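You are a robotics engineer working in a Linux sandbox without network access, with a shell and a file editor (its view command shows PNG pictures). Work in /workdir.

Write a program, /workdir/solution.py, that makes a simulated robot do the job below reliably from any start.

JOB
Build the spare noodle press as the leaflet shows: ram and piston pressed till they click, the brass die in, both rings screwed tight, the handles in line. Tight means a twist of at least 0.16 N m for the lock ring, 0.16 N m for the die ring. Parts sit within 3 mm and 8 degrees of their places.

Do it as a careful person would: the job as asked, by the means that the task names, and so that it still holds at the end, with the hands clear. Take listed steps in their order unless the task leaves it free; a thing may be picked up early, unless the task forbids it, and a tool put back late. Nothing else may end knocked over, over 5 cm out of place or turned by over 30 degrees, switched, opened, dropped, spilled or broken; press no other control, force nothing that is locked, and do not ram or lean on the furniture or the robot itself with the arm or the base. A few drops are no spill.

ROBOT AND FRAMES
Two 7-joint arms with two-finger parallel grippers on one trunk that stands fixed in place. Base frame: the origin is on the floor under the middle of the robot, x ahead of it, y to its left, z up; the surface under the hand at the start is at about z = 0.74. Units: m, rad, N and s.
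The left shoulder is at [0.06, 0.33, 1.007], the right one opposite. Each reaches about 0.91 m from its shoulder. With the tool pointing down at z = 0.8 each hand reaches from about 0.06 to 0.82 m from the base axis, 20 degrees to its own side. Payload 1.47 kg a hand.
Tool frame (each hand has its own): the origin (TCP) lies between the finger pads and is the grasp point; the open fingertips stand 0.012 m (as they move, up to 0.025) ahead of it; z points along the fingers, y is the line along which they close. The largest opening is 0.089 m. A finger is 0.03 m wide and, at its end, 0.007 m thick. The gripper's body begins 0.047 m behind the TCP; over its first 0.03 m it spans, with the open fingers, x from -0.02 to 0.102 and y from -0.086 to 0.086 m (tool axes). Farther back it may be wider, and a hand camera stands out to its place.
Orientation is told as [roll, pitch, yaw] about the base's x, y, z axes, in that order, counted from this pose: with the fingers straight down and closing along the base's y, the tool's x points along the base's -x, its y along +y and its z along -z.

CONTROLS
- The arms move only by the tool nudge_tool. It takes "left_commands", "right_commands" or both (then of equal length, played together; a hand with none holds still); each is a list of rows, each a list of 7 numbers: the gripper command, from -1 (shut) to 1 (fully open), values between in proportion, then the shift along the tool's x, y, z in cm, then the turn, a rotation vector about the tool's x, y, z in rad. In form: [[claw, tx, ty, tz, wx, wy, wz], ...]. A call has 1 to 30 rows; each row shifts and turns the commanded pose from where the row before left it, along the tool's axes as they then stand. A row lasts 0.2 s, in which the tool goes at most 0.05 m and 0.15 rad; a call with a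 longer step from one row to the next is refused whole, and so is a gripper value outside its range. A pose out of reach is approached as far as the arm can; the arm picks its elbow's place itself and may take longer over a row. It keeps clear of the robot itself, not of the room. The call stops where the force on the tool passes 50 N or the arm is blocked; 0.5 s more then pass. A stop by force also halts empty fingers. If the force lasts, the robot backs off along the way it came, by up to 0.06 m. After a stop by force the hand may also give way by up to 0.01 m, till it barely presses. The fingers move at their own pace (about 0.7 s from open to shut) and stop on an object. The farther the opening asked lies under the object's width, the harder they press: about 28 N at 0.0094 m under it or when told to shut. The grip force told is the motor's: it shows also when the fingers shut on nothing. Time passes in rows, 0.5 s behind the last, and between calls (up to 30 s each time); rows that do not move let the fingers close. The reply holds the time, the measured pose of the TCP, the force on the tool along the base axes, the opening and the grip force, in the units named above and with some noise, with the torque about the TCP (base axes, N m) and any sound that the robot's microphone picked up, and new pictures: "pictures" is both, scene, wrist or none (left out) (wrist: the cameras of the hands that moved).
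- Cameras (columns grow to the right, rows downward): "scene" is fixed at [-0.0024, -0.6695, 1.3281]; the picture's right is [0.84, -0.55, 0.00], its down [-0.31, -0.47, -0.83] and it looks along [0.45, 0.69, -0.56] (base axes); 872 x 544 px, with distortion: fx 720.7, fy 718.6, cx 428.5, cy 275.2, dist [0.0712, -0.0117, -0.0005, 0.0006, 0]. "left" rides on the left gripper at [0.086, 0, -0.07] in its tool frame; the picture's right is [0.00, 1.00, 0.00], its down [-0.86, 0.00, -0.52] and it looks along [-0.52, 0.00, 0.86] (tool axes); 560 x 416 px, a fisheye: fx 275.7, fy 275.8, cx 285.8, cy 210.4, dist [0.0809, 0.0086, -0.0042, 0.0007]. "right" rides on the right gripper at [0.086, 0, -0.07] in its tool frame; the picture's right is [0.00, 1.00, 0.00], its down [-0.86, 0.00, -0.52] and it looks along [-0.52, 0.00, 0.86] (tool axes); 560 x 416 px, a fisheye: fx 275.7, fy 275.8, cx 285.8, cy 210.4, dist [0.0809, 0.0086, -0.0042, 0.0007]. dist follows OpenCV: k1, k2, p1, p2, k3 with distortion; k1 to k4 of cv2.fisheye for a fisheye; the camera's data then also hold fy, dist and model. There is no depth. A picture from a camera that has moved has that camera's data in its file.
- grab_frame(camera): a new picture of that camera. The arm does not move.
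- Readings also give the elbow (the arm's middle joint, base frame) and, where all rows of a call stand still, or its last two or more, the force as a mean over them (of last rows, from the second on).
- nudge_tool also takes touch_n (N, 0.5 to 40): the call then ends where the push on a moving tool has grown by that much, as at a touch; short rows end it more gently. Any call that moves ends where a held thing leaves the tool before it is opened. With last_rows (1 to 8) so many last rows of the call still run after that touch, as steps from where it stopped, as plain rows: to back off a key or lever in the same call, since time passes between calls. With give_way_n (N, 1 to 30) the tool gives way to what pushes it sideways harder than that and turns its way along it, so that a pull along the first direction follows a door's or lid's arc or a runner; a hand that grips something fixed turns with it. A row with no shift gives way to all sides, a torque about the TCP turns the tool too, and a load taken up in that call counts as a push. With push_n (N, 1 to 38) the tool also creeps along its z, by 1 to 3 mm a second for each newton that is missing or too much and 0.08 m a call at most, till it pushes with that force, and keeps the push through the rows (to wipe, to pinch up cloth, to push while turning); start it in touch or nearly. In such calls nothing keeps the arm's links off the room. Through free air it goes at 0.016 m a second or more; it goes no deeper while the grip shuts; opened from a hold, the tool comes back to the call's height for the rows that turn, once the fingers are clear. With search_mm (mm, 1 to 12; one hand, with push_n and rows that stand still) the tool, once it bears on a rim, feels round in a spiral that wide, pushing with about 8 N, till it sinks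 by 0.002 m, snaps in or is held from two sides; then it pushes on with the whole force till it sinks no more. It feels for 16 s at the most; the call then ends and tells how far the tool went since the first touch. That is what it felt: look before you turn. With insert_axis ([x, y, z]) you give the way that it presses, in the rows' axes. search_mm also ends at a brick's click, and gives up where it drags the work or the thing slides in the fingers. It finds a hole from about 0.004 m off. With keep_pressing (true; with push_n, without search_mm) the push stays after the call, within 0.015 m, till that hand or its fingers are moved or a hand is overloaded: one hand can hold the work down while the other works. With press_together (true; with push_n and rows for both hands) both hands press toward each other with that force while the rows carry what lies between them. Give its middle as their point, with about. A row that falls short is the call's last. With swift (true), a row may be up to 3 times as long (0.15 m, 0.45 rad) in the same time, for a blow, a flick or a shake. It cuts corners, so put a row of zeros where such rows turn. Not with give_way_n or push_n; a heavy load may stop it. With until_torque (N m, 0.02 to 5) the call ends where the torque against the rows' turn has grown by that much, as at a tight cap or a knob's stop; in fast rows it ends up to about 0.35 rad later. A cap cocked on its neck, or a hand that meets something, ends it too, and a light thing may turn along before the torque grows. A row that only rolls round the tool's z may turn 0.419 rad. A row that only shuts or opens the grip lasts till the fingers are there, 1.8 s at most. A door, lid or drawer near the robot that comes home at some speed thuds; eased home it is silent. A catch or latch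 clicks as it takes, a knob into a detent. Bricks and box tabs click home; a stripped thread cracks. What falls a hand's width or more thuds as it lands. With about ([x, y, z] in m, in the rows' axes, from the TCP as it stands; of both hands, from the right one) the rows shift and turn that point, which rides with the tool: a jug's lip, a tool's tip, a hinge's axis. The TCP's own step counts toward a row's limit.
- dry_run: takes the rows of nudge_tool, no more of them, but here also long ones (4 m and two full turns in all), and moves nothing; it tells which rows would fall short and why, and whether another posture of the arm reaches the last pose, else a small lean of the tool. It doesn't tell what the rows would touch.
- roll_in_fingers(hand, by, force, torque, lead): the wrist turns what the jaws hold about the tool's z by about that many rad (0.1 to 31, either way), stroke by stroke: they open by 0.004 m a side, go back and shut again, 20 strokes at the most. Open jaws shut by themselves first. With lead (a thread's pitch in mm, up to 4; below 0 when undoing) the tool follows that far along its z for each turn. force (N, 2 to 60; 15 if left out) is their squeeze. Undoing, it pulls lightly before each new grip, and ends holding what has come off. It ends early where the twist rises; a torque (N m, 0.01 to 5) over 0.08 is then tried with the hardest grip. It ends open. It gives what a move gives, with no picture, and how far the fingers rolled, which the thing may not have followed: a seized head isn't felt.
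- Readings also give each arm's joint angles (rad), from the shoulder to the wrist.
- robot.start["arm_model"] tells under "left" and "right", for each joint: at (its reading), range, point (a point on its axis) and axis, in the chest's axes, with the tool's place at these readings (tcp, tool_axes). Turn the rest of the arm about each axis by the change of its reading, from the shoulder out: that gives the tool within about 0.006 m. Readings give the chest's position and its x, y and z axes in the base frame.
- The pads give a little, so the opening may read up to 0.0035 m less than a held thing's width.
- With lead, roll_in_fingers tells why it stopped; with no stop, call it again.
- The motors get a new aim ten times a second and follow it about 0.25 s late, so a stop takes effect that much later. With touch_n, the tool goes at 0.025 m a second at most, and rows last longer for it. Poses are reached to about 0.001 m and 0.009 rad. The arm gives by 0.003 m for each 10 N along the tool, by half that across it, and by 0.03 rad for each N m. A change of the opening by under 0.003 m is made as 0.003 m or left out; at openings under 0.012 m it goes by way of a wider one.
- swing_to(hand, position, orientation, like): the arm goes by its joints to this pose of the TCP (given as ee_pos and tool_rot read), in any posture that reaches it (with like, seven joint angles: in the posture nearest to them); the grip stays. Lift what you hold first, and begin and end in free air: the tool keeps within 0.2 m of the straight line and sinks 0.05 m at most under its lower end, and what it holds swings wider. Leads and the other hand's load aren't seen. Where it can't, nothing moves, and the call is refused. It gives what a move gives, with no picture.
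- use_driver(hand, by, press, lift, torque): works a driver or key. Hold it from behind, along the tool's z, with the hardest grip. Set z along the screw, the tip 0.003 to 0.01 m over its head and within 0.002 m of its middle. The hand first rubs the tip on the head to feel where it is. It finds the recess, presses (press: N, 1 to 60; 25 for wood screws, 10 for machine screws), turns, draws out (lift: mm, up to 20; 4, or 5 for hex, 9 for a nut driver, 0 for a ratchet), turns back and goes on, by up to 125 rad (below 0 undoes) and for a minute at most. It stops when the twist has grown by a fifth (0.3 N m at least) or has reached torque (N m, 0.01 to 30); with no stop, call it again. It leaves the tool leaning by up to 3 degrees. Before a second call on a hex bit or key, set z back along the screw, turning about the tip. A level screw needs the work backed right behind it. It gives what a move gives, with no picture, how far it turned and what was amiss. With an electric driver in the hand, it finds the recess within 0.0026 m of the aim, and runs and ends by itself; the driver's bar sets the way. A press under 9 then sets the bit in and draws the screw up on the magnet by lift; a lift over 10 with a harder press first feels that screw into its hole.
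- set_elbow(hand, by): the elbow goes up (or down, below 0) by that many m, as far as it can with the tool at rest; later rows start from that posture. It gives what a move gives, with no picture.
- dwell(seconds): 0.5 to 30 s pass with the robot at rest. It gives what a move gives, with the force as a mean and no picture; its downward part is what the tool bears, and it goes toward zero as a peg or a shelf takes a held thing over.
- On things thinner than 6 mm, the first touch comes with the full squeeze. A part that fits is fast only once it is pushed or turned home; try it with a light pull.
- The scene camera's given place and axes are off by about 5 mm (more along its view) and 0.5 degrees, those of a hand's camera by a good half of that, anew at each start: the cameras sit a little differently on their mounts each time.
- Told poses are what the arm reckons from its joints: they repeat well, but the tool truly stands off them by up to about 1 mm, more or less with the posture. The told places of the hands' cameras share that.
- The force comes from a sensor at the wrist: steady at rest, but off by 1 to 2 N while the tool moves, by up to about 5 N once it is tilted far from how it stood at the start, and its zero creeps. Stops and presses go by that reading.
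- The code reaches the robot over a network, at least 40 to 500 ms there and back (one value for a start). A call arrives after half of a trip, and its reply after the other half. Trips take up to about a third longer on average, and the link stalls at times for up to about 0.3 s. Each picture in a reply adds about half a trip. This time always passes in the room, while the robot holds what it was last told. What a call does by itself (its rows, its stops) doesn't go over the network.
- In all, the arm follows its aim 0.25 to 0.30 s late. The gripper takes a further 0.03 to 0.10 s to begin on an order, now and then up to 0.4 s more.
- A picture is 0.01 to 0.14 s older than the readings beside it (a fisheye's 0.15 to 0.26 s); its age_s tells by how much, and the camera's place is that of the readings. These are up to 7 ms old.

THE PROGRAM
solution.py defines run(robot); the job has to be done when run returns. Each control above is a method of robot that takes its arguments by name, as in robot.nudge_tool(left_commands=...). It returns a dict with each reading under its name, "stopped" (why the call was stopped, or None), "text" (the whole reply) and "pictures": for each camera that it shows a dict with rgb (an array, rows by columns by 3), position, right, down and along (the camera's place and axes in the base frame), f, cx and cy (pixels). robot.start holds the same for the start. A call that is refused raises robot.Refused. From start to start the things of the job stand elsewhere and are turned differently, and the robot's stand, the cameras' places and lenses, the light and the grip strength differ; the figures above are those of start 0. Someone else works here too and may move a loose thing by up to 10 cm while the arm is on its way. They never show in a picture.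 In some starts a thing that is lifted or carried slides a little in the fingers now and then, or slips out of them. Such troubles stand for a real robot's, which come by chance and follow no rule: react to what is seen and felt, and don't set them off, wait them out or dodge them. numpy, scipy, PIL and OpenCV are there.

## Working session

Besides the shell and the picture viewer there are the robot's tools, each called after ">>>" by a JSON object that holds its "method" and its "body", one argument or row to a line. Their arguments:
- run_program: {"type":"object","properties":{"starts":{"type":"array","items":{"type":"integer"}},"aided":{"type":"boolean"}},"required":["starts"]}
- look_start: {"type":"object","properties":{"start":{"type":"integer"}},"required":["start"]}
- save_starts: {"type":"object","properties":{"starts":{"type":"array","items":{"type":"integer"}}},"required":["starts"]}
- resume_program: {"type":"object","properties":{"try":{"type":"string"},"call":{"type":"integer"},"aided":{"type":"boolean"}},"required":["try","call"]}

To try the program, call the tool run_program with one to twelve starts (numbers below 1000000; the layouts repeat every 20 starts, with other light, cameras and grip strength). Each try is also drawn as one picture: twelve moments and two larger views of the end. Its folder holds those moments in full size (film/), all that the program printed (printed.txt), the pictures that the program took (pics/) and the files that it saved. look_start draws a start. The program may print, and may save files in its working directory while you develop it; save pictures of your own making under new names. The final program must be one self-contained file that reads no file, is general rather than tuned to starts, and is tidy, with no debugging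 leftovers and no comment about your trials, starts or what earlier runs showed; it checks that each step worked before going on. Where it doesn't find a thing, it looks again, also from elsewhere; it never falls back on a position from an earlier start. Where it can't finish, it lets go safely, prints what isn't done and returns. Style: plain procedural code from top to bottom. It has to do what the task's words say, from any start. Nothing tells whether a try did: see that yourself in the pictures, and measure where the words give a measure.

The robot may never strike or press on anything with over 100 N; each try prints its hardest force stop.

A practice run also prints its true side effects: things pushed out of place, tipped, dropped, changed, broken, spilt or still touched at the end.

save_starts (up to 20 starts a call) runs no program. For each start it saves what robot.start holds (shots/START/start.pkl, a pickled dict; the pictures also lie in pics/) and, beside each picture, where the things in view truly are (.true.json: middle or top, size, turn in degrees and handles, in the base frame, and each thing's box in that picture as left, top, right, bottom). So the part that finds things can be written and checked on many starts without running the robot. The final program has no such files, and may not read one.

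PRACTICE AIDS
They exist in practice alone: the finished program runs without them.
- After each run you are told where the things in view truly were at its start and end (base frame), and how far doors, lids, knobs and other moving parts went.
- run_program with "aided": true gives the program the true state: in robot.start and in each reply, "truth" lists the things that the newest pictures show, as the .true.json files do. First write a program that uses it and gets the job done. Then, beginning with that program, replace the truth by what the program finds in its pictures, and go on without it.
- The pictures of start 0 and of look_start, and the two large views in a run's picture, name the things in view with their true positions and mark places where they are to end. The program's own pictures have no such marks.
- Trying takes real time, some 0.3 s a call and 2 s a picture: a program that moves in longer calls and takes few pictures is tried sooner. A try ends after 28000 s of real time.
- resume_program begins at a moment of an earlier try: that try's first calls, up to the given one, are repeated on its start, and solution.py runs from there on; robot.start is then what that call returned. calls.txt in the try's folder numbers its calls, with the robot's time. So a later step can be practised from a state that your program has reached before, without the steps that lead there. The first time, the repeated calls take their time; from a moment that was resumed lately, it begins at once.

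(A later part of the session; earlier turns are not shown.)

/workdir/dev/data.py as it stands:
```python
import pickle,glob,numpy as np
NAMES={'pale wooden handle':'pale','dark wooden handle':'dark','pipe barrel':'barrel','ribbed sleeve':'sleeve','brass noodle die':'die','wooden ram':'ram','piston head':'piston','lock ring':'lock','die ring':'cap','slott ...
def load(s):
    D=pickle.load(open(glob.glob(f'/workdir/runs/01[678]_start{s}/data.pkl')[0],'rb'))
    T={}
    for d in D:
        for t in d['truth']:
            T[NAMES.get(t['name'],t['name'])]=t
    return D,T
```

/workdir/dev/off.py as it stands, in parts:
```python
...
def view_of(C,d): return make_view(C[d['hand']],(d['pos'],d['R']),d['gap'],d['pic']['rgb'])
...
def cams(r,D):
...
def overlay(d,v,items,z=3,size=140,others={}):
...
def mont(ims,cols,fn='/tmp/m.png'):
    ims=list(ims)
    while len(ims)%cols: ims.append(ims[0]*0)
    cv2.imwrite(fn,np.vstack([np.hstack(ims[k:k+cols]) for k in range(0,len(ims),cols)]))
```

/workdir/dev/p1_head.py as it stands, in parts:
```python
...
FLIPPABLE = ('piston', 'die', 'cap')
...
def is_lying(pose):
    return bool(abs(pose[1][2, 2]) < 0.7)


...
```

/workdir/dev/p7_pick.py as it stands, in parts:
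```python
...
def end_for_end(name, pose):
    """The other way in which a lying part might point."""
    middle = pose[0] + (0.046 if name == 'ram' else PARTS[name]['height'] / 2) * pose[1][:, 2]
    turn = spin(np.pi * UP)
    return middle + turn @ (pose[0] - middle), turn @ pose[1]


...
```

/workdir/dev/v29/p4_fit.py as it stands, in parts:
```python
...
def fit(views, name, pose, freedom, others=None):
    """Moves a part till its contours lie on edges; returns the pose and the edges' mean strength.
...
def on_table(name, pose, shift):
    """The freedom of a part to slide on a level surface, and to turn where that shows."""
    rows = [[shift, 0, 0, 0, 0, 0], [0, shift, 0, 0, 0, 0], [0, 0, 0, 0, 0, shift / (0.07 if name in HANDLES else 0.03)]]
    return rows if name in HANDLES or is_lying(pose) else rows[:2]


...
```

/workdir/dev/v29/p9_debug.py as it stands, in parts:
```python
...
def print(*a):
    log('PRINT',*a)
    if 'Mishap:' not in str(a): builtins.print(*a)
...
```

```bash
cd /workdir/dev; cat p3_camera.py p4_fit.py p5_find.py
```

```text
# ---------------------------------------------------------------- the hand cameras

def told_camera(w, hand):
    """A hand camera's lens, and its place in the tool frame as the robot tells it."""
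    picture = w.reply['pictures'][hand]
    pos, rot = measured(w, hand)
    axes = np.array([picture['right'], picture['down'], picture['along']]).T
    return SimpleNamespace(lens=picture, offset=rot.T @ (picture['position'] - pos),
                           axes=Rotation.from_matrix(rot.T @ axes).as_matrix(), tint=np.zeros(3, np.float32))


def eye(view):
    pos, rot = view.tool
    return pos + rot @ view.camera.offset, rot @ view.camera.axes


def project(view, points):
    """The pixels that show these points of the base frame."""
    lens = view.camera.lens
    origin, axes = eye(view)
    local = (points - origin) @ axes
    sideways = np.hypot(local[..., 0], local[..., 1]) + 1e-12
    angle = np.arctan2(sideways, local[..., 2])
    scale = angle * np.polyval([*lens['dist'][::-1], 1], angle ** 2) / sideways
    return local[..., :2] * scale[..., None] * [lens['f'], lens['fy']] + [lens['cx'], lens['cy']]


def sample(image, pixels):
    grid = np.clip(pixels, -9, 9999).astype(np.float32).reshape(len(pixels), -1, 2)
    return cv2.remap(image, grid, None, cv2.INTER_LINEAR).reshape(pixels.shape[:-1] + image.shape[2:])


def fill(mask, view, points, value):
    cv2.fillConvexPoly(mask, cv2.convexHull(np.round(8 * project(view, points)).astype(np.int32)), value, shift=3)


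def tableness(colour):
    """For each pixel, from 0 to 1, how much it looks like the table."""
    chroma = cv2.GaussianBlur(colour[..., :2], (0, 0), 1.0)
    return np.clip((0.22 - np.hypot(chroma[..., 0], chroma[..., 1])) / 0.1, 0, 1)


def make_view(camera, tool, gap, rgb):
    """A picture as colours counted from the table's, with a mask of what the gripper doesn't hide."""
    logs = np.log(cv2.GaussianBlur(rgb.astype(np.float32), (0, 0), 0.7) + 4)
    colour = np.dstack([logs[..., 0] - logs[..., 1], logs[..., 2] - logs[..., 1], logs.mean(axis=2)]) - camera.tint
    view = SimpleNamespace(camera=camera, tool=tool, gap=gap, rgb=rgb, colour=colour, table=tableness(colour),
                           clear=np.zeros(rgb.shape[:2], np.float32))
    view.clear[3:385, 3:-3] = 1
    half = gap / 2
    finger = [(half, 0.023), (half + 0.012, 0.023), (half + 0.018, -0.005), (half, -0.047)]
    linkage = [(half + 0.003, -0.005), (half + 0.024, -0.005), (0.095, -0.04), (0.095, -0.06), (0.02, -0.06)]
    for side in (1, -1):
        for piece in (finger, linkage):
            corners = np.array([(x, side * y, z) for y, z in piece for x in (-0.017, 0.017)])
            fill(view.clear, view, tool[0] + corners @ tool[1].T, 0)
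    return view


def look(w, hand):
    play(w, hand, [w.aim[hand]], pictures='wrist')
    record(w, hand)  # DBG
    return make_view(w.cameras[hand], measured(w, hand), w.reply[hand + '_finger_gap'], w.reply['pictures'][hand]['rgb'])


def table_grid(corner, size, step):
    x, y = np.meshgrid(corner[0] + np.arange(0, size[0], step), corner[1] + np.arange(0, size[1], step), indexing='ij')
    return np.dstack([x, y, np.full(x.shape, TABLE)])


def table_pattern(view, grid):
    """The table's pattern as seen from above, and a mask of where this view shows it."""
    pixels = project(view, grid)
    light = sample(view.colour, pixels)[..., 2]
    pattern = cv2.GaussianBlur(light, (0, 0), 0.8) - cv2.GaussianBlur(light, (0, 0), 6)
    shown = sample(view.table * view.clear, pixels) > 0.1
    return np.clip(128 + 400 * pattern, 0, 255).astype(np.uint8), cv2.erode(shown.astype(np.uint8), np.ones((21, 21)))


def match_rays(views, grid, levels):
    """Finds the same spots of the table in pairs of views: (view, rays, other view, rays)."""
    tops = [table_pattern(view, grid) for view in views]
    matches = []
    for i, j in zip(*np.triu_indices(len(views), 1)):
        (first, first_shown), (second, second_shown) = tops[i], tops[j]
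        spots = cv2.goodFeaturesToTrack(first, 60, 0.05, 12, mask=first_shown & second_shown, blockSize=9)
        if spots is None:
            continue
        there, found, _ = cv2.calcOpticalFlowPyrLK(first, second, spots, None, winSize=(21, 21), maxLevel=levels)
        back = cv2.calcOpticalFlowPyrLK(second, first, there, None, winSize=(21, 21), maxLevel=levels)[0]
        good = (found[:, 0] > 0) & (np.linalg.norm(back - spots, axis=2)[:, 0] < 0.3)
        match = []
        for view, cells in ((views[i], spots), (views[j], there)):
            origin, axes = eye(view)
            match += [view, (grid[0, 0] + cells[good, 0] @ [grid[0, 1] - grid[0, 0], grid[1, 0] - grid[0, 0]] - origin) @ axes]
        matches.append(match)
    return matches


def table_hits(view, rays):
    origin, axes = eye(view)
    rays = rays @ axes.T
    return origin[:2] + rays[:, :2] * (TABLE - origin[2]) / rays[:, 2:]


def table_colour(views, patch):
    """The commonest colour that the views show on this patch."""
    seen = [sample(view.colour, project(view, patch))[sample(view.clear, project(view, patch)) == 1] for view in views]
    colours = np.vstack(seen)
    some = colours[::len(colours) // 300 + 1]
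    alike = np.linalg.norm(some[:, None, :2] - colours[:, :2], axis=2) < 0.12
    return np.median(colours[alike[alike.sum(axis=1).argmax()]], axis=0)


def renewed(views):
    return [make_view(view.camera, view.tool, view.gap, view.rgb) for view in views]


def calibrate(camera, views):
    """Corrects a camera's colour cast, and its mount till the views agree on the table; tells whether they do."""
    grid = table_grid(views[-1].tool[0] - 0.25, (0.5, 0.5), 0.001)
    camera.tint = camera.tint + table_colour(renewed(views), table_grid((0.4, -0.25), (0.2, 0.5), 0.008))
    views = renewed(views)
    offset, axes, change = camera.offset, camera.axes, np.zeros(6)

    def misfit(millis):
        camera.offset, camera.axes = offset + millis[:3] / 1000, spin(millis[3:] / 1000) @ axes
        gaps = [(table_hits(one, rays) - table_hits(other, other_rays)).ravel() for one, rays, other, other_rays in matches]
        return np.concatenate([0.05 * millis, *(1000 * gap for gap in gaps)])

    for levels in (2, 1):
        matches = match_rays(views, grid, levels)
        change = least_squares(misfit, change, loss='cauchy', f_scale=0.5).x
        errors = abs(misfit(change))
    log('calibrated', change, len(errors), np.median(errors), camera.tint)  # DBG
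    return len(errors) > 200 and np.median(errors) < 0.6

# ---------------------------------------------------------------- fitting parts to pictures

def solid(name, local):
    """Whether these points, given in the part's frame, lie within it."""
    x, y, z = np.moveaxis(local, -1, 0)
    radial = np.hypot(x, y)
    result = np.zeros(z.shape, bool)
    for bottom, top, radius, bore in SHAPES[name]:
        within = abs(y) + 0.002 < np.interp(abs(x) + 0.002, *HANDLE_SHAPE, right=0) if name in HANDLES else radial < radius
        result |= within & (radial >= bore) & (z > bottom) & (z < top)
    return result


def circle(radius, z, count=41):
    angles = np.linspace(0, 2 * np.pi, count)
    return np.c_[radius * np.cos(angles), radius * np.sin(angles), np.full(count, z)]


def contours(name, viewpoint):
    """The curves that a part shows to a viewpoint, all in the part's frame."""
    curves = []
    around = 1e-4 * np.array([[0, 1, 1], [0, 1, -1], [0, -1, 1], [0, -1, -1]])
    for bottom, top, radius, bore in SHAPES[name]:
        for size in [bore] * (bore > 0) + [radius] * (name not in HANDLES):
            curves += [circle(size, z) for z in (bottom, top) if solid(name, [0, size, z] + around).sum() == 1]
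        if name not in HANDLES:
            spread = np.arccos(min(1, radius / np.hypot(*viewpoint[:2])))
            heights = np.linspace(bottom, top, 2 + int((top - bottom) / 0.004))
            curves += [radius * level(bearing(viewpoint) + side * spread) + np.outer(heights, UP) for side in (1, -1)]
    for side in (1, -1) * (name in HANDLES):
        along = np.linspace(-0.13, 0.13, 41)
        widths = np.interp(abs(along), *HANDLE_SHAPE)
        rim = 0.009 + 0.005 * np.sign(viewpoint[2]) * np.sign(widths - side * viewpoint[1])
        end = 0.009 + 0.008 * np.sign(viewpoint[2]) * np.sign(0.13 - side * viewpoint[0])
        curves += [np.c_[along, side * widths, rim], np.linspace([side * 0.13, -0.012, end], [side * 0.13, 0.009, end], 8)]
    return curves


def unhidden(view, points, bodies):
    """Whether the view sees each point past the gripper and past these parts."""
    origin = eye(view)[0]
    sight = (origin - points) / np.linalg.norm(origin - points, axis=1, keepdims=True)
    rays = points[:, None] + sight[:, None] * np.arange(0.002, 0.12, 0.002)[:, None]
    shown = sample(view.clear, project(view, points)) == 1
    for name, (pos, rot) in bodies.items():
        shown &= ~solid(name, (rays - pos) @ rot).any(axis=1)
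    return shown


def visible_edges(view, name, pose, others):
    """Points on the part's contours that this view can see, and the contours' direction at each."""
    curves = [pose[0] + curve @ pose[1].T for curve in contours(name, relative(pose, eye(view))[0])]
    points = np.vstack([curve[1:] for curve in curves])
    tangents = np.vstack([np.gradient(curve, axis=0)[1:] for curve in curves])
    shown = unhidden(view, points, {**others, name: pose})
    return points[shown], tangents[shown]


def edge_profiles(view, points, tangents):
    """How sharply the colour changes across each contour point, at ACROSS pixels from it."""
    pixels = project(view, points)
    along = project(view, points + 0.1 * tangents) - pixels
    along /= np.linalg.norm(along, axis=1, keepdims=True) + 1e-12
    normals = along[:, ::-1] * [1, -1]
    steps = np.r_[ACROSS[0] - 0.5, ACROSS, ACROSS[-1] + 0.5]
    taps = pixels[:, None, None] + steps[:, None, None] * normals[:, None, None] + np.array([[-2], [0], [2]]) * along[:, None, None]
    colours = sample(view.colour, taps).mean(axis=2)
    change = np.linalg.norm(colours[:, 2:] - colours[:, :-2], axis=2)
    shown = sample(view.clear, taps[:, 1:-1, 1]) == 1
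    return np.where(shown, change / (change + 0.12), 0.2), normals


def fit(views, name, pose, freedom, others=None):
    """Moves a part till its contours lie on edges; returns the pose and the edges' mean strength.

    Each row of freedom is a likely motion: a shift, and a turn about the part's middle.
    """
    random = np.random.default_rng(0)
    freedom, start, total = np.array(freedom, float), pose, np.zeros(len(freedom))
    middle = PARTS[name]['height'] / 2 * UP
    for spread in (1.3, 0.3):
        profiles, slopes = [], []
        for view in views:
            points, tangents = visible_edges(view, name, pose, others or {})
            if len(points) > 10:
                profile, normals = edge_profiles(view, points, tangents)
                motions = freedom[:, None, :3] + np.cross(freedom[:, None, 3:], points - pose[0] - pose[1] @ middle)
                slopes.append(((project(view, points + 0.01 * motions) - project(view, points)) * normals).sum(axis=2) / 0.01)
                profiles.append(profile)
        if not profiles:
            return pose, 0.0
        profiles, slopes = np.vstack(profiles), np.hstack(slopes)
        rows = np.arange(len(profiles), dtype=np.float32)
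        best, scatter = np.zeros(len(freedom)), spread ** 2 * np.eye(len(freedom))
        for count in (2500, 400, 300, 200, 200):
            tries = np.vstack([best, random.multivariate_normal(best, scatter, count)])
            columns = np.clip((tries @ slopes - ACROSS[0]) / 0.5, 0, len(ACROSS) - 1).astype(np.float32)
            strengths = cv2.remap(profiles, columns, np.tile(rows, (len(tries), 1)), cv2.INTER_LINEAR).mean(axis=1)
            ranked = np.argsort(0.004 * ((total + tries) ** 2).sum(axis=1) - strengths)[:20]
            best, strength = tries[ranked[0]], strengths[ranked[0]]
            scatter = (tries[ranked] - best).T @ (tries[ranked] - best) / 20
        total = total + best
        motion = total @ freedom
        rot = spin(motion[3:]) @ start[1]
        pose = (start[0] + start[1] @ middle + motion[:3] - rot @ middle, rot)
    return pose, strength


def on_table(name, pose, shift):
    """The freedom of a part to slide on a level surface, and to turn where that shows."""
    rows = [[shift, 0, 0, 0, 0, 0], [0, shift, 0, 0, 0, 0], [0, 0, 0, 0, 0, shift / (0.07 if name in HANDLES else 0.03)]]
    return rows if name in HANDLES or is_lying(pose) else rows[:2]


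def in_fingers(rot, scale=1.0):
    """The freedom of a held part to slide and turn between the pads of a tool that is turned so."""
    shifts, turns = rot * [0.001, 0.0005, 0.0015], rot * [0.01, 0.03, 0.01]
    return scale * np.block([[shifts.T, np.zeros((3, 3))], [np.zeros((3, 3)), turns.T]])

# ---------------------------------------------------------------- finding parts on the table

def likeness(view, name):
    """For each pixel, from 0 to 1, how much it has the colour of this part."""
    colour = np.array(COLOURS[name], np.float32)
    hue = 0.08 + 0.22 * np.linalg.norm(colour[:2] - COLOURS['paper'][:2])
    away = (cv2.GaussianBlur(view.colour, (0, 0), 1.0) - colour) / np.float32([hue, hue, 0.6])
    return (1 - view.table) / (1 + ((away ** 2).sum(axis=2) / 3) ** 2)


def resting_poses(name):
    """The ways in which a part can lie on the table, each with its middle over the origin."""
    height, radius = PARTS[name]['height'], PARTS[name]['radius']
    tilts = [0] + [np.pi] * (name in FLIPPABLE) + [np.pi / 2] * (name not in HANDLES)
    poses = []
    for tilt in tilts:
        lying = tilt == np.pi / 2
        sag = 0.076 * (lying and name == 'barrel')
        rot = spin([0, tilt + sag, 0] if lying else [tilt, 0, 0])
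        poses.append(((TABLE + (radius - sag * height / 2 if lying else height / 2)) * UP - height / 2 * rot[:, 2], rot))
    return poses


def from_above(views, images, grid):
    """The mean of these images over the views that show each cell of the grid."""
    total, weight = 0, 0.2
    for view, image in zip(views, images):
        pixels = project(view, grid)
        total, weight = total + sample(image * view.clear, pixels), weight + sample(view.clear, pixels)
    return total / weight


def guesses(views, likes, name, rest):
    """The likeliest poses of a part that rests in this way: its colour in its sections, and table all round."""
    top = 2 * (middle_of(name, rest)[2] - TABLE)
    heights = top * np.array([0.5] if is_lying(rest) or name in HANDLES else [0.05, 0.5, 0.95] if top > 0.03 else [0.7])
    reach = 0.14 if name in HANDLES else 0.072
    grid, patch = table_grid(*AREA, 0.004), table_grid([-reach - 0.0015] * 2, [2 * reach + 0.0035] * 2, 0.001)
    votes = [from_above(views, likes, grid + z * UP) for z in heights]
    table = from_above(views, [view.table for view in views], grid + top / 2 * UP)
    turns = np.radians(np.arange(0, 180, 12)) if name in HANDLES or is_lying(rest) else [0.0]
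    responses = []
    for turn in turns:
        sections = [solid(name, (patch @ spin(turn * UP) + z * UP - rest[0]) @ rest[1]) for z in heights]
        sections = [cv2.resize(np.float32(s), None, fx=0.25, fy=0.25, interpolation=cv2.INTER_AREA) for s in sections]
        body = cv2.morphologyEx(np.uint8(sum(sections) > 0.2), cv2.MORPH_CLOSE, np.ones((11, 11)))
        rim = cv2.dilate(body, np.ones((9, 9))) - cv2.dilate(body, np.ones((3, 3)))
        inside = np.mean([cv2.filter2D(vote, -1, s / s.sum()) for vote, s in zip(votes, sections)], axis=0)
        responses.append(inside * np.minimum(cv2.filter2D(table, -1, rim / rim.sum()), 0.7))
    best, ways = np.max(responses, axis=0), np.argmax(responses, axis=0)
    peaks = np.argwhere((best == cv2.dilate(best, np.ones((15, 15)))) & (best > max(0.1, 0.45 * best.max())))
    poses = []
    for i, j in sorted(peaks, key=lambda peak: -best[tuple(peak)])[:8]:
        for turn in turns[ways[i, j]] + np.array([0, np.pi][:1 + (is_lying(rest) and name not in REVERSIBLE)]):
            poses.append((at_height(grid[i, j], 0) + spin(turn * UP) @ rest[0], spin(turn * UP) @ rest[1]))
    return poses


def silhouette(view, name, pose):
    if name in HANDLES:
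        corners = [[(x, side * y, z) for side in (1, -1) for z in (0.004, 0.014)] for x, y in zip(*HANDLE_SHAPE)]
        pieces = [np.multiply(a + b, [side, 1, 1]) for a, b in zip(corners, corners[1:]) for side in (1, -1)]
    else:
        pieces = [np.vstack([circle(radius, bottom), circle(radius, top)]) for bottom, top, radius, _ in SHAPES[name]]
    mask = np.zeros(view.clear.shape, np.uint8)
    for piece in pieces:
        fill(mask, view, pose[0] + piece @ pose[1].T, 1)
    return mask


def stacked(heights, pose):
    """The poses of parts that stand at these heights on one axis, turned alike."""
    return {name: (at_height(pose[0], TABLE + height), pose[1]) for name, height in heights.items()}


def silhouette_match(view, like, name, pose, stack):
    """How far the part's silhouette has its colour and, with those of its stack, is surrounded by table."""
    body = silhouette(view, name, pose)
    whole = np.max([body] + [silhouette(view, *other) for other in stacked(stack, pose).items()], axis=0)
    rim = (cv2.dilate(whole, np.ones((11, 11))) > cv2.dilate(whole, np.ones((3, 3)))) & (view.clear > 0)
    for bottom, top, _, bore in SHAPES[name]:
        if bore > 0:
            nearer = top if (eye(view)[0] - pose[0]) @ pose[1][:, 2] > top else bottom
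            fill(body, view, pose[0] + circle(bore, nearer) @ pose[1].T, 0)
    shown = (body > 0) & (view.clear > 0)
    return like[shown].mean() * view.table[rim].mean() if shown.any() and rim.any() else 0.0


def in_sight(view, name, pose):
    spheres = part_spheres(name, pose)
    points = np.vstack([spheres[:, :3] + spheres[:, 3:] * level(angle) for angle in np.arange(4) * np.pi / 2])
    return sample(view.clear, project(view, points)).mean() > 0.75


def sighting(views, likes, name, guess, stack):
    """Fits a guess to the nearest views that show it; returns a merit, 0 if the part isn't there, and the pose."""
    near = sorted((k for k, view in enumerate(views) if in_sight(view, name, guess)),
                  key=lambda k: np.linalg.norm(eye(views[k])[0] - guess[0]))[:4]
    if max((silhouette_match(views[k], likes[k], name, guess, stack) for k in near), default=0) < 0.2:
        return 0.0, guess
    pose, edges = fit([views[k] for k in near], name, guess, on_table(name, guess, 0.004), stacked(stack, guess))
    matches = sorted(silhouette_match(views[k], likes[k], name, pose, stack) for k in near)
    colour = np.mean(matches[len(near) // 3:])
    merit = colour + 2 * edges + 0.08 * (pose[1][2, 2] > 0.7)
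    return merit if colour > 0.3 and edges > SHARP else 0.0, pose


def find(w, views, name, last_seen):
    """Looks for a part all over the table and where it was last seen; returns its pose, or None."""
    likes = [likeness(view, name) for view in views]
    stack = w.built if name in w.built else {}
    rests = [((TABLE + stack[name]) * UP, np.eye(3))] if stack else resting_poses(name)
    poses = [pose for rest in rests for pose in guesses(views, likes, name, rest)]
    taken = np.vstack([np.zeros((0, 4))] + [part_spheres(other, pose) for other, pose in w.parts.items()])
    found = [(0.0, None)]
    for guess in poses + ([last_seen[name]] if name in last_seen else []):
        if (np.hypot(*(taken[:, :2] - middle_of(name, guess)[:2]).T) > taken[:, 3]).all():
            found.append(sighting(views, likes, name, guess, stack))
    log('  find', name, [(round(float(m), 2), middle_of(name, p).round(3).tolist(), round(p[1][2, 2])) for m, p in sorted(found[1:], key=lambda f: -f[0])[:3]])  # DBG
    return max(found, key=lambda sighted: sighted[0])[1]
```

```bash
cd /workdir/dev; cat p6_survey.py p9_debug.py pr1.py pr2.py pr3.py; ls /workdir /workdir/tries 2>/dev/null | tail -30
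```

```text
# ---------------------------------------------------------------- surveying

def tour(w, hand, stations):
    take_over(w, hand)
    views = []
    for x, y, z, side in stations:
        travel(w, hand, [x, y * SIDE[hand], z], tool_rot(side * SIDE[hand]), FULL_OPENING)
        views.append(look(w, hand))
    return views


def calibrate_cameras(w):
    """Returns the survey's views, which are among those that the calibration takes."""
    survey_views = []
    for hand in SIDE:
        rise(w, hand, max(0.001, 1.04 - w.aim[hand][0][2]))
    for hand, camera in w.cameras.items():
        views = tour(w, hand, SURVEY + SWEEP)
        if not calibrate(camera, views) and not calibrate(camera, views + tour(w, hand, SWEEP[::-1])):
            raise Mishap(f'the {hand} camera does not see enough of the table')
        survey_views += renewed(views[:len(SURVEY) + 1])
    return survey_views


def top_handle(w):
    return 'dark' if 'dark' in w.built else 'pale'


def place_press(w, centre, turn):
    w.parts.update(stacked(w.built, (centre, turn)))


def locate_parts(w, views):
    """Finds the press and the loose parts afresh, the larger ones first."""
    last_seen, w.parts = w.parts, {}
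    pose = find(w, views, top_handle(w), last_seen)
    if pose is not None:
        place_press(w, *pose)
    for name in sorted(PARTS, key=lambda name: -PARTS[name]['radius']):
        pose = None if name in w.built else find(w, views, name, last_seen)
        if pose is not None:
            w.parts[name] = pose


def bare_table(w, views, grid):
    """The cells that show the table or a part that was found on it."""
    bare = from_above(views, [view.table for view in views], grid) > 0.3
    for name, pose in w.parts.items():
        for x, y, z, radius in part_spheres(name, pose):
            bare |= np.hypot(grid[..., 0] - x, grid[..., 1] - y) < radius + 0.008 + 0.2 * (z - TABLE)
    bare = ndimage.binary_opening(~ndimage.binary_opening(~bare, np.ones((2, 2))), np.ones((3, 3)))
    regions = ndimage.label(bare)[0]
    return bare & (regions == np.bincount(regions[bare], minlength=1).argmax())


def map_scenery(w, views):
    """Puts posts on all else that stands on the table: low ones, or a slope where a leaflet leans back."""
    grid = table_grid(*AREA, 0.01)
    bare = bare_table(w, views, grid)
    if not bare.any():
        raise Mishap('the table is not to be seen')
    within = cv2.fillConvexPoly(np.zeros(bare.shape), cv2.convexHull(cv2.findNonZero(np.uint8(bare))), 1)
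    paper = cv2.blur(from_above(views, [likeness(view, 'paper') for view in views], grid), (7, 7)) > 0.3
    rows, columns = np.indices(bare.shape)
    last_bare = np.maximum.accumulate(np.where(bare, rows, -1), axis=0)
    leaflet = ~bare & (last_bare >= 0) & paper[np.minimum(last_bare + 4, len(grid) - 1), columns]
    leaflet &= ndimage.binary_erosion(within, np.ones((1, 7)), border_value=1)[last_bare, columns]
    tops = TABLE + np.where(leaflet, np.minimum(0.0175 * (rows - last_bare), 0.265), 0.028)
    taken = leaflet | (~bare & ndimage.binary_erosion(within, iterations=3, border_value=1))
    border = taken & ndimage.binary_dilation(bare, np.ones((5, 5)))
    chosen = border | (taken & (rows % 2 == 0) & (columns % 2 == 0))
    w.scenery = np.c_[grid[chosen][:, :2], tops[chosen], np.where(border, 0.004, 0.012)[chosen]]
    w.room = 0.01 * ndimage.distance_transform_edt(bare) - 0.005
    draw_map(w, grid, bare, tops)  # DBG


def survey(w, needed, views=None):
    """Looks over the table with both hands, and again from elsewhere while a needed part isn't found."""
    for stations in (SURVEY, SURVEY + ELSEWHERE, ELSEWHERE):
        views = views or tour(w, 'right', stations) + tour(w, 'left', stations)
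        locate_parts(w, views)
        if stations is not ELSEWHERE:
            map_scenery(w, views)
        if all(name in w.parts for name in needed):
            return
        log('TROUBLE missing', [name for name in needed if name not in w.parts])  # DBG
        views = None


def seek(w, name):
    """Finds the press and this part afresh."""
    survey(w, ['pale', name])
    for needed in ('pale', name):
        if needed not in w.parts:
            raise Impasse(title(needed) + ' is nowhere to be seen')


def bodies(w):
    """The poses of all parts, with the one in the fingers."""
    held = {} if w.load is None else {w.load.name: absolute(measured(w, w.load.hand), w.load.pose)}
    return {**w.parts, **held}


def track(w, view, name, guess, shift=0.004):
    """The pose of a part that should be about at the guess; a mishap if it is not there."""
    pose, edges = fit([view], name, guess, on_table(name, guess, shift), bodies(w))
    log('  track', name, 'edges %.2f' % edges, 'moved', 1000 * (pose[0] - guess[0]), 'err', error(w, name, pose))  # DBG
    if edges < SHARP - 0.03 * (name in w.built):
        raise Mishap(title(name) + ' is not where it was')
    return pose


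def handle_turn(w, view, name, spread):
    """How a handle on the press is turned."""
    return fit([view], name, w.parts[name], [[0, 0, 0, 0, 0, spread]], bodies(w))[0][1]


def track_press(w, view):
    """Measures the press: its place by the topmost part, its turn by the upper handle."""
    top = max(w.built, key=lambda name: w.built[name] + PARTS[name]['height'])
    place_press(w, *track(w, view, top, w.parts[top], 0.003))
    place_press(w, w.parts[top][0], handle_turn(w, view, top_handle(w), 0.04))
    log('  press yaw', yaw_error(w))  # DBG


def sits_on_press(w, view, name, height):
    """Whether this view shows the part's edges and colour on the press's axis, with its foot at this height."""
    centre, turn = w.parts['pale']
    guess = (at_height(centre, TABLE + height), turn)
    others = {other: pose for other, pose in w.parts.items() if other != name}
    pose, edges = fit([view], name, guess, on_table(name, guess, 0.003), others)
    inner = np.vstack([circle((radius + bore) / 2, z, 13) for bottom, top, radius, bore in SHAPES[name]
                       for z in np.linspace(bottom, top, 5)[1:-1]])
    inner = pose[0] + inner @ pose[1].T
    colours = sample(likeness(view, name), project(view, inner))[unhidden(view, inner, others)]
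    log('  seated', name, 'edges %.2f colour %.2f off %.1f' % (edges, colours.mean(), 1000 * apart(pose[0], centre)))  # DBG
    return len(colours) > 0 and edges + colours.mean() > 1.1 and apart(pose[0], centre) < 0.006


import pickle, builtins, warnings, sys, time
warnings.simplefilter('ignore')
np.set_printoptions(precision=3, suppress=True, linewidth=250, legacy='1.25')
NAMES={'pale wooden handle':'pale','dark wooden handle':'dark','pipe barrel':'barrel','ribbed sleeve':'sleeve','brass noodle die':'die','wooden ram':'ram','piston head':'piston','lock ring':'lock','die ring':'cap','slotted ribbon die':'slot','leaflet':'leaflet'}
DEBUG=1
LOG=[]; LOGF=open('log.txt','w'); TRUTH={}; MAPS=[]
def log(*a):
    s=' '.join(map(str,a)).replace('\n',' ')
    builtins.print(s,file=LOGF,flush=True)
    if 'TROUBLE' in s: builtins.print(s[:130])
def print(*a):
    log('PRINT',*a)
    if 'Mishap:' not in str(a): builtins.print(*a)
def record(w,hand):
    T={NAMES.get(t['name'],t['name']):t for t in w.reply.get('truth',[])}
    TRUTH.clear(); TRUTH.update(T)
    f=sys._getframe(2); tag=f.f_code.co_name+' '+str(f.f_locals.get('name',''))
    log('look',len(LOG),tag,hand,'t',w.reply['time'],'cpu %.0f'%time.process_time())
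    LOG.append(dict(tag=tag,hand=hand,pos=measured(w,hand)[0],R=measured(w,hand)[1],pic=w.reply['pictures'][hand],truth=T,gap=w.reply[hand+'_finger_gap'],load=None if w.load is None else dict(vars(w.load)),parts=dict(w.parts),time=w.reply['time']))
def error(w,name,pose):
    if name not in TRUTH: return None
    side=camera_side(LOG[-1]['R']); A=np.array([level(side),level(side+np.pi/2),UP])
    return (1000*A@(middle_of(name,pose)-TRUTH[name]['centre'])).round(1), TRUTH[name]['tilt']
def relative_error(w,name):
    last=list(w.built)[-1]
    if name in TRUTH and last in TRUTH:
        side=camera_side(LOG[-1]['R']); A=np.array([level(side),level(side+np.pi/2)])
        return (1000*A@(np.array(TRUTH[name]['centre'])-TRUTH[last]['centre'])).round(1), TRUTH[name]['tilt']
def truth_of(w,name):
    T={NAMES.get(t['name'],t['name']):t for t in w.reply.get('truth',[])}
    return (T[name]['centre'],T[name]['tilt']) if name in T else ''
def show(w,h,tag=''):
    r=w.reply; log('  ',tag,'t',r['time'],h[0],r[h+'_ee_pos'],'F',r[h+'_contact_force'],'T',r[h+'_torque'],'gap',r[h+'_finger_gap'],r[h+'_grasp_force'],'q',np.round(r[h+'_joint angles'],1),(r['stopped'] or '')[:70],' | '.join(l for l in r['text'].split('\n') if not l.startswith(('time','left_','right_','chest','left joints','right joints','stopped in row')))[:250])
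def draw_map(w,grid,bare,tops):
    im=np.zeros(bare.shape+(3,),np.uint8); im[bare]=(60,130,60); im=cv2.resize(im,None,fx=5,fy=5,interpolation=cv2.INTER_NEAREST)
    px=lambda x,y:(int((y-AREA[0][1])*500+2),int((x-AREA[0][0])*500+2))
    for x,y,t,r in posts(w): cv2.circle(im,px(x,y),max(1,int(r*500)),(255,int(min(255,(t-TABLE)*900)),int(min(255,(t-TABLE)*900))),-1)
    for n,p in w.parts.items(): cv2.putText(im,n,px(*p[0][:2]),0,.45,(0,255,255),1)
    cv2.imwrite('map%d.png'%len(MAPS),im); MAPS.append(1)
def dump(w):
    log('end',w.reply['time'],'cpu %.0f'%time.process_time())
    pickle.dump(LOG,open('data.pkl','wb'))
    pickle.dump({h:SimpleNamespace(**{**vars(c),'lens':{k:v for k,v in c.lens.items() if k!='rgb'}}) for h,c in w.cameras.items()},open('cams.pkl','wb'))
def yaw_error(w):
    n=top_handle(w)
    if n in TRUTH: return round((np.degrees(bearing(w.parts[n][1][:,0]))-TRUTH[n]['yaw']+90)%180-90,1)

def flipped(name,pose):
    m=middle_of(name,pose); R=spin([np.pi,0,0])@pose[1]
    return m-R[:,2]*PARTS[name]['height']/2,R
def sabotage(w,name,again):
    global SHARP
    for name in ('piston','die','cap'):
        try:
            pick_up(w,name); SHARP=0.1; w.load.pose=flipped(name,w.load.pose); hand_over(w); h=w.load.hand; put_aside(w); SHARP=0.38
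        except Mishap as m:
            SHARP=0.38; log('TROUBLE sabotage',name,m); clear_hands(w); survey(w,PARTS); continue
        w.parts[name]=flipped(name,w.parts[name])
        for side in (0,1.5,3):
            rot=tool_rot(side*SIDE[h]); travel(w,h,grasp_point(name,w.parts[name],rot)+0.09*UP,rot,PARTS[name]['width']+0.022)
            look(w,h)
        log('TROUBLE now',name,truth_of(w,name))
    survey(w,PARTS)
def run(robot):
    w = SimpleNamespace(robot=robot, reply=robot.start, aim={}, claw={}, cameras={}, parts={}, built={'pale': 0.0},
                        load=None, clicked=False, scenery=np.zeros((0, 4)), room=None, blocked=[])
    for hand in SIDE:
        w.aim[hand], w.claw[hand], w.cameras[hand] = measured(w, hand), 1.0, told_camera(w, hand)
    try:
        persist(w,get_ready); sabotage(w,None,False)
    finally: dump(w)

real_run=run
class Proxy:
    def __init__(s,r): s._r=r; s.start=r.nudge_tool(left_commands=[[1,0,0,0,0,0,0]],right_commands=[[1,0,0,0,0,0,0]],pictures='wrist')
    def __getattr__(s,k): return getattr(s._r,k)
def run(robot):
    real_run(Proxy(robot))

real_run=run
class Proxy:
    def __init__(s,r): s._r=r; s.start=r.nudge_tool(left_commands=[[1,0,0,0,0,0,0]],right_commands=[[1,0,0,0,0,0,0]],pictures='wrist')
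    def __getattr__(s,k): return getattr(s._r,k)
def tip(w,name):
    pick_up(w,name); h=w.load.hand; s=SIDE[h]
    rot=spin([-s*1.3,0,0])@tool_rot(s*np.pi/2)
    sph=hand_spheres(0.07); O=posts(w); opts=[]
    for p in table_grid((0.36,-0.3),(0.25,0.6),0.02).reshape(-1,3):
        if room_at(w,p[None])[0]>0.05 and p[1]*s>-0.1:
            pos=at_height(p,TABLE+PARTS[name]['radius']+0.008)
            opts.append((min(clearance(sph,(pos,rot),O),clearance(part_spheres(name,w.load.pose),(pos,rot),O)-0.02)+0.03*p[1]*s,pos))
    m,pos=max(opts,key=lambda o:o[0])
    travel(w,h,at_height(pos,0.98),tool_rot(s*np.pi/4)); move(w,h,at_height(pos,0.93),rot); move(w,h,pos+0.03*UP); move(w,h,pos-0.02*UP,step=0.004,touch_n=2.5)
    w.parts[name]=bodies(w)[name]; let_go(w,h); move(w,h,w.aim[h][0]+0.06*UP,step=0.01); move(w,h,at_height(pos,0.98)); move(w,h,at_height(pos,1.0),tool_rot(s*np.pi/4)); look(w,h)
    log('TROUBLE tipped',name,'%.3f'%m,truth_of(w,name))
def run(robot):
    w = SimpleNamespace(robot=robot, reply=robot.start, aim={}, claw={}, cameras={}, parts={}, built={'pale': 0.0},
                        load=None, clicked=False, scenery=np.zeros((0, 4)), room=None, blocked=[])
    for hand in SIDE:
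        w.aim[hand], w.claw[hand], w.cameras[hand] = measured(w, hand), 1.0, told_camera(w, hand)
    persist(w,get_ready)
    for name in TIPPED:
        try: tip(w,name)
        except Mishap as m: log('TROUBLE tip',name,m); clear_hands(w); survey(w,PARTS)
    stand_clear(w,0,0); log('TROUBLE job begins',w.reply['time'])
    real_run(Proxy(robot))
TIPPED=('piston','cap','die','lock','sleeve')
/workdir:
__pycache__
body.py
cam.py
dev
kin.py
lay.py
lay2.py
lib0.py
lib1.py
mont.py
pics
runs
shots
solution.py
start0
```

```bash
cd /workdir/dev; cat off.py t16.py sub.py; ls ../runs | tail -20; grep -h "lower lock foot" ../runs/02[3-9]*/log.txt | awk '{print $4}' | sort -n | uniq -c | head -40
```

```text
import pickle,glob,os,time
for f in ('p1_head','p2_motion','p3_camera','p4_fit','p5_find'):
    if os.path.exists(f'/workdir/dev/{f}.py'): exec(compile(open(f'/workdir/dev/{f}.py').read(),f,'exec'))
from data import NAMES
np.set_printoptions(precision=2,suppress=True,linewidth=200)
def tpose(n,t):
    c=np.array(t['centre']); R=spin(UP*np.radians(t['yaw']))
    if 60<t['tilt']<120: R=R@spin([np.pi/2,0,0])
    if t['tilt']>=120: R=R@spin([np.pi,0,0])
    return c-R[:,2]*PARTS[n]['height']/2,R
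def mid(n,p): return p[0]+p[1][:,2]*PARTS[n]['height']/2
def cam_of(d):
    p=d['pic']; A=np.array([p['right'],p['down'],p['along']]).T
    return SimpleNamespace(lens={k:v for k,v in p.items() if k!='rgb'},offset=d['R'].T@(p['position']-d['pos']),axes=Rotation.from_matrix(d['R'].T@A).as_matrix(),tint=np.zeros(3,np.float32))
def view_of(C,d): return make_view(C[d['hand']],(d['pos'],d['R']),d['gap'],d['pic']['rgb'])
def loadrun(r):
    D=pickle.load(open(glob.glob(f'/workdir/runs/{r}/data.pkl')[0],'rb'))
    for d in D:
        if isinstance(d.get('truth'),list): d['truth']={NAMES.get(t['name'],t['name']):t for t in d['truth']}
    return D
def cams(r,D):
    fn='/tmp/cal_'+r.replace('*','x').replace('?','x')+'.pkl'
    if os.path.exists(fn): return pickle.load(open(fn,'rb'))
    C={}
    for h in SIDE:
        L=[d for d in D if d['hand']==h]; C[h]=cam_of(L[0])
        if len(D)==24: L=L[:8]
        else:
            L=[d for d in L if d['pos'][2]>0.84 and d['tag'].split()[0] in('survey','find','after')][:12]
            L.sort(key=lambda d:-apart(d['pos'],[.45,0]))
        o=C[h].offset; ok=calibrate(C[h],[view_of(C,d) for d in L]); print(r,h,ok,len(L),1000*(C[h].offset-o),C[h].tint)
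    pickle.dump(C,open(fn,'wb')); return C
def overlay(d,v,items,z=3,size=140,others={}):
    im=(255*(d['pic']['rgb'][:,:,::-1]/255.)**0.7).astype(np.uint8).copy(); im[v.clear==0]//=2
    c=project(v,mid(*items[0][:2])[None])[0]; x0,y0=c-size/2
    M=np.array([[z,0,-z*x0],[0,z,-z*y0]]); im=cv2.warpAffine(im,M,(int(size*z),)*2,flags=cv2.INTER_CUBIC)
    for n,p,col in items:
        P,_=visible_edges(v,n,p,others)
        if len(P):
            for u in project(v,P): cv2.circle(im,tuple(((u-[x0,y0])*z).round().astype(int).tolist()),1,col,-1)
    cv2.putText(im,d['tag'],(4,14),0,.5,(0,255,255),1)
    return im
def mont(ims,cols,fn='/tmp/m.png'):
    ims=list(ims)
    while len(ims)%cols: ims.append(ims[0]*0)
    cv2.imwrite(fn,np.vstack([np.hstack(ims[k:k+cols]) for k in range(0,len(ims),cols)]))
from off import *
def flipped(name,pose):
    m=middle_of(name,pose); R=spin([np.pi,0,0])@pose[1]
    return m-R[:,2]*PARTS[name]['height']/2,R
TELL={'die':0.015,'piston':0.0057,'cap':0.0195}
res={}
rng=np.random.default_rng(0)
for r in sorted(glob.glob('/workdir/runs/02[89]_start*')+glob.glob('/workdir/runs/03[34]_start*')):
    D=pickle.load(open(r+'/data.pkl','rb')); C=pickle.load(open(r+'/cams.pkl','rb'))
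    for d in D:
        t=d['tag'].split()
        if len(t)<2 or t[0] not in('pick_up','sabotage') or t[1] not in TELL or d['pos'][2]<0.84 or t[1] not in d['truth']: continue
        n=t[1]; T=d['truth'][n]; v=view_of(C,d); inv=T['tilt']>120
        if 60<T['tilt']<120: continue
        c=np.array(T['centre'])+np.r_[rng.normal(0,.0015,2),0]; c[2]=TABLE+PARTS[n]['height']/2
        up=(c-UP*PARTS[n]['height']/2,np.eye(3)); O={k:p for k,p in d['parts'].items() if k!=n}
        pu,eu=fit([v],n,up,on_table(n,up,0.004),O); dn=flipped(n,up); pd,ed=fit([v],n,dn,on_table(n,dn,0.004),O)
        cur=pd[0]+circle(TELL[n],0)@pd[1].T; tg=np.gradient(cur,axis=0); sh=unhidden(v,cur,O)
        prof,_=edge_profiles(v,cur[sh],tg[sh]); mid=len(ACROSS)//2
        tell=prof[:,mid-2:mid+3].max(axis=1)
        res.setdefault((n,inv),[]).append((eu,ed,eu-ed,tell.mean(),np.percentile(tell,25),np.median(tell)))
for k,a in sorted(res.items()):
    a=np.array(a); print(k,len(a),'min',a.min(0),'max',a.max(0))
def sub(fn,a,b):
    s=open('/workdir/dev/'+fn).read(); assert s.count(a)==1,(fn,s.count(a),a); open('/workdir/dev/'+fn,'w').write(s.replace(a,b))
029_start81
029_start82
029_start86
029_start87
029_start88
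029_start89
029_start91
029_start92
030_start88
031_start89
032_start89
033_start80
033_start86
033_start89
034_start80
034_start86
034_start89
035_start86
036_start78
036_start92
      1 0.0853
      2 0.0856
      3 0.0857
      4 0.0858
      4 0.0859
      7 0.0860
      9 0.0861
      2 0.0862
      1 0.0955
      1 0.0956
      1 0.1030
      1 0.1058
      1 0.1094
      1 0.1206
      1 0.1207
      1 0.1210
      1 0.1211
```

```bash
cd /workdir/dev; cat > t17.py <<'E'
from off import *
exec(open('p7_pick.py').read().split('def tell_ends_apart')[0].split('def end_for_end')[1].join(['def end_for_end','']))
ims=[]
for r in ('036_start78','036_start92','035_start86'):
    D=pickle.load(open('/workdir/runs/'+r+'/data.pkl','rb')); C=pickle.load(open('/workdir/runs/'+r+'/cams.pkl','rb'))
    for i,d in enumerate(D):
        t=d['tag'].split()
        if len(t)<2 or t[0] not in('pick_up','tell_ends_apart') or t[1] not in FLIPPABLE: continue
        n=t[1]
        if n not in d['parts'] or not is_lying(d['parts'][n]): continue
        v=view_of(C,d); p=d['parts'][n]; O={k:q for k,q in d['parts'].items() if k!=n}
        a,ea=fit([v],n,p,on_table(n,p,0.004),O); q=end_for_end(n,p); b,eb=fit([v],n,q,on_table(n,q,0.004),O)
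        T=d['truth'].get(n,{})
        print(r,i,d['tag'],d['pos'],'%.2f %.2f'%(ea,eb),'axis',a[1][:,2],{k:T[k] for k in T if k in('tilt','yaw','centre')})
        ims.append(overlay(d,v,[(n,a,(0,0,255))],z=2.5,size=120))
mont(ims,5)
E
python t17.py
```

```text
036_start92 114 tell_ends_apart cap [0.46 0.15 0.88] 0.57 0.57 axis [0. 1. 0.] {'centre': [0.49, 0.149, 0.764], 'yaw': 179.0, 'tilt': 90}
036_start92 115 pick_up cap [0.49 0.15 0.87] 0.52 0.56 axis [-0.03 -1.    0.  ] {'centre': [0.49, 0.149, 0.764], 'yaw': 179.0, 'tilt': 90}
036_start92 116 pick_up cap [0.49 0.15 0.78] 0.40 0.55 axis [-0.04 -1.    0.  ] {'centre': [0.49, 0.149, 0.764], 'yaw': 179.0, 'tilt': 90}
036_start92 117 pick_up cap [0.49 0.15 0.78] 0.35 0.53 axis [-0. -1.  0.] {'centre': [0.49, 0.149, 0.764], 'yaw': 179.0, 'tilt': 90}
035_start86 55 tell_ends_apart die [0.38 0.01 0.88] 0.58 0.41 axis [-0.01 -1.    0.  ] {'centre': [0.399, 0.009, 0.759], 'yaw': 179.0, 'tilt': 90}
035_start86 56 pick_up die [0.4  0.01 0.86] 0.57 0.56 axis [ 0. -1.  0.] {'centre': [0.399, 0.009, 0.759], 'yaw': 179.0, 'tilt': 90}
035_start86 57 pick_up die [0.4  0.01 0.77] 0.58 0.65 axis [-0. -1.  0.] {'centre': [0.399, 0.009, 0.759], 'yaw': 179.0, 'tilt': 90}
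035_start86 58 pick_up die [0.4  0.01 0.77] 0.61 0.66 axis [ 0.09 -1.    0.  ] {'centre': [0.399, 0.009, 0.759], 'yaw': 179.0, 'tilt': 90}
```

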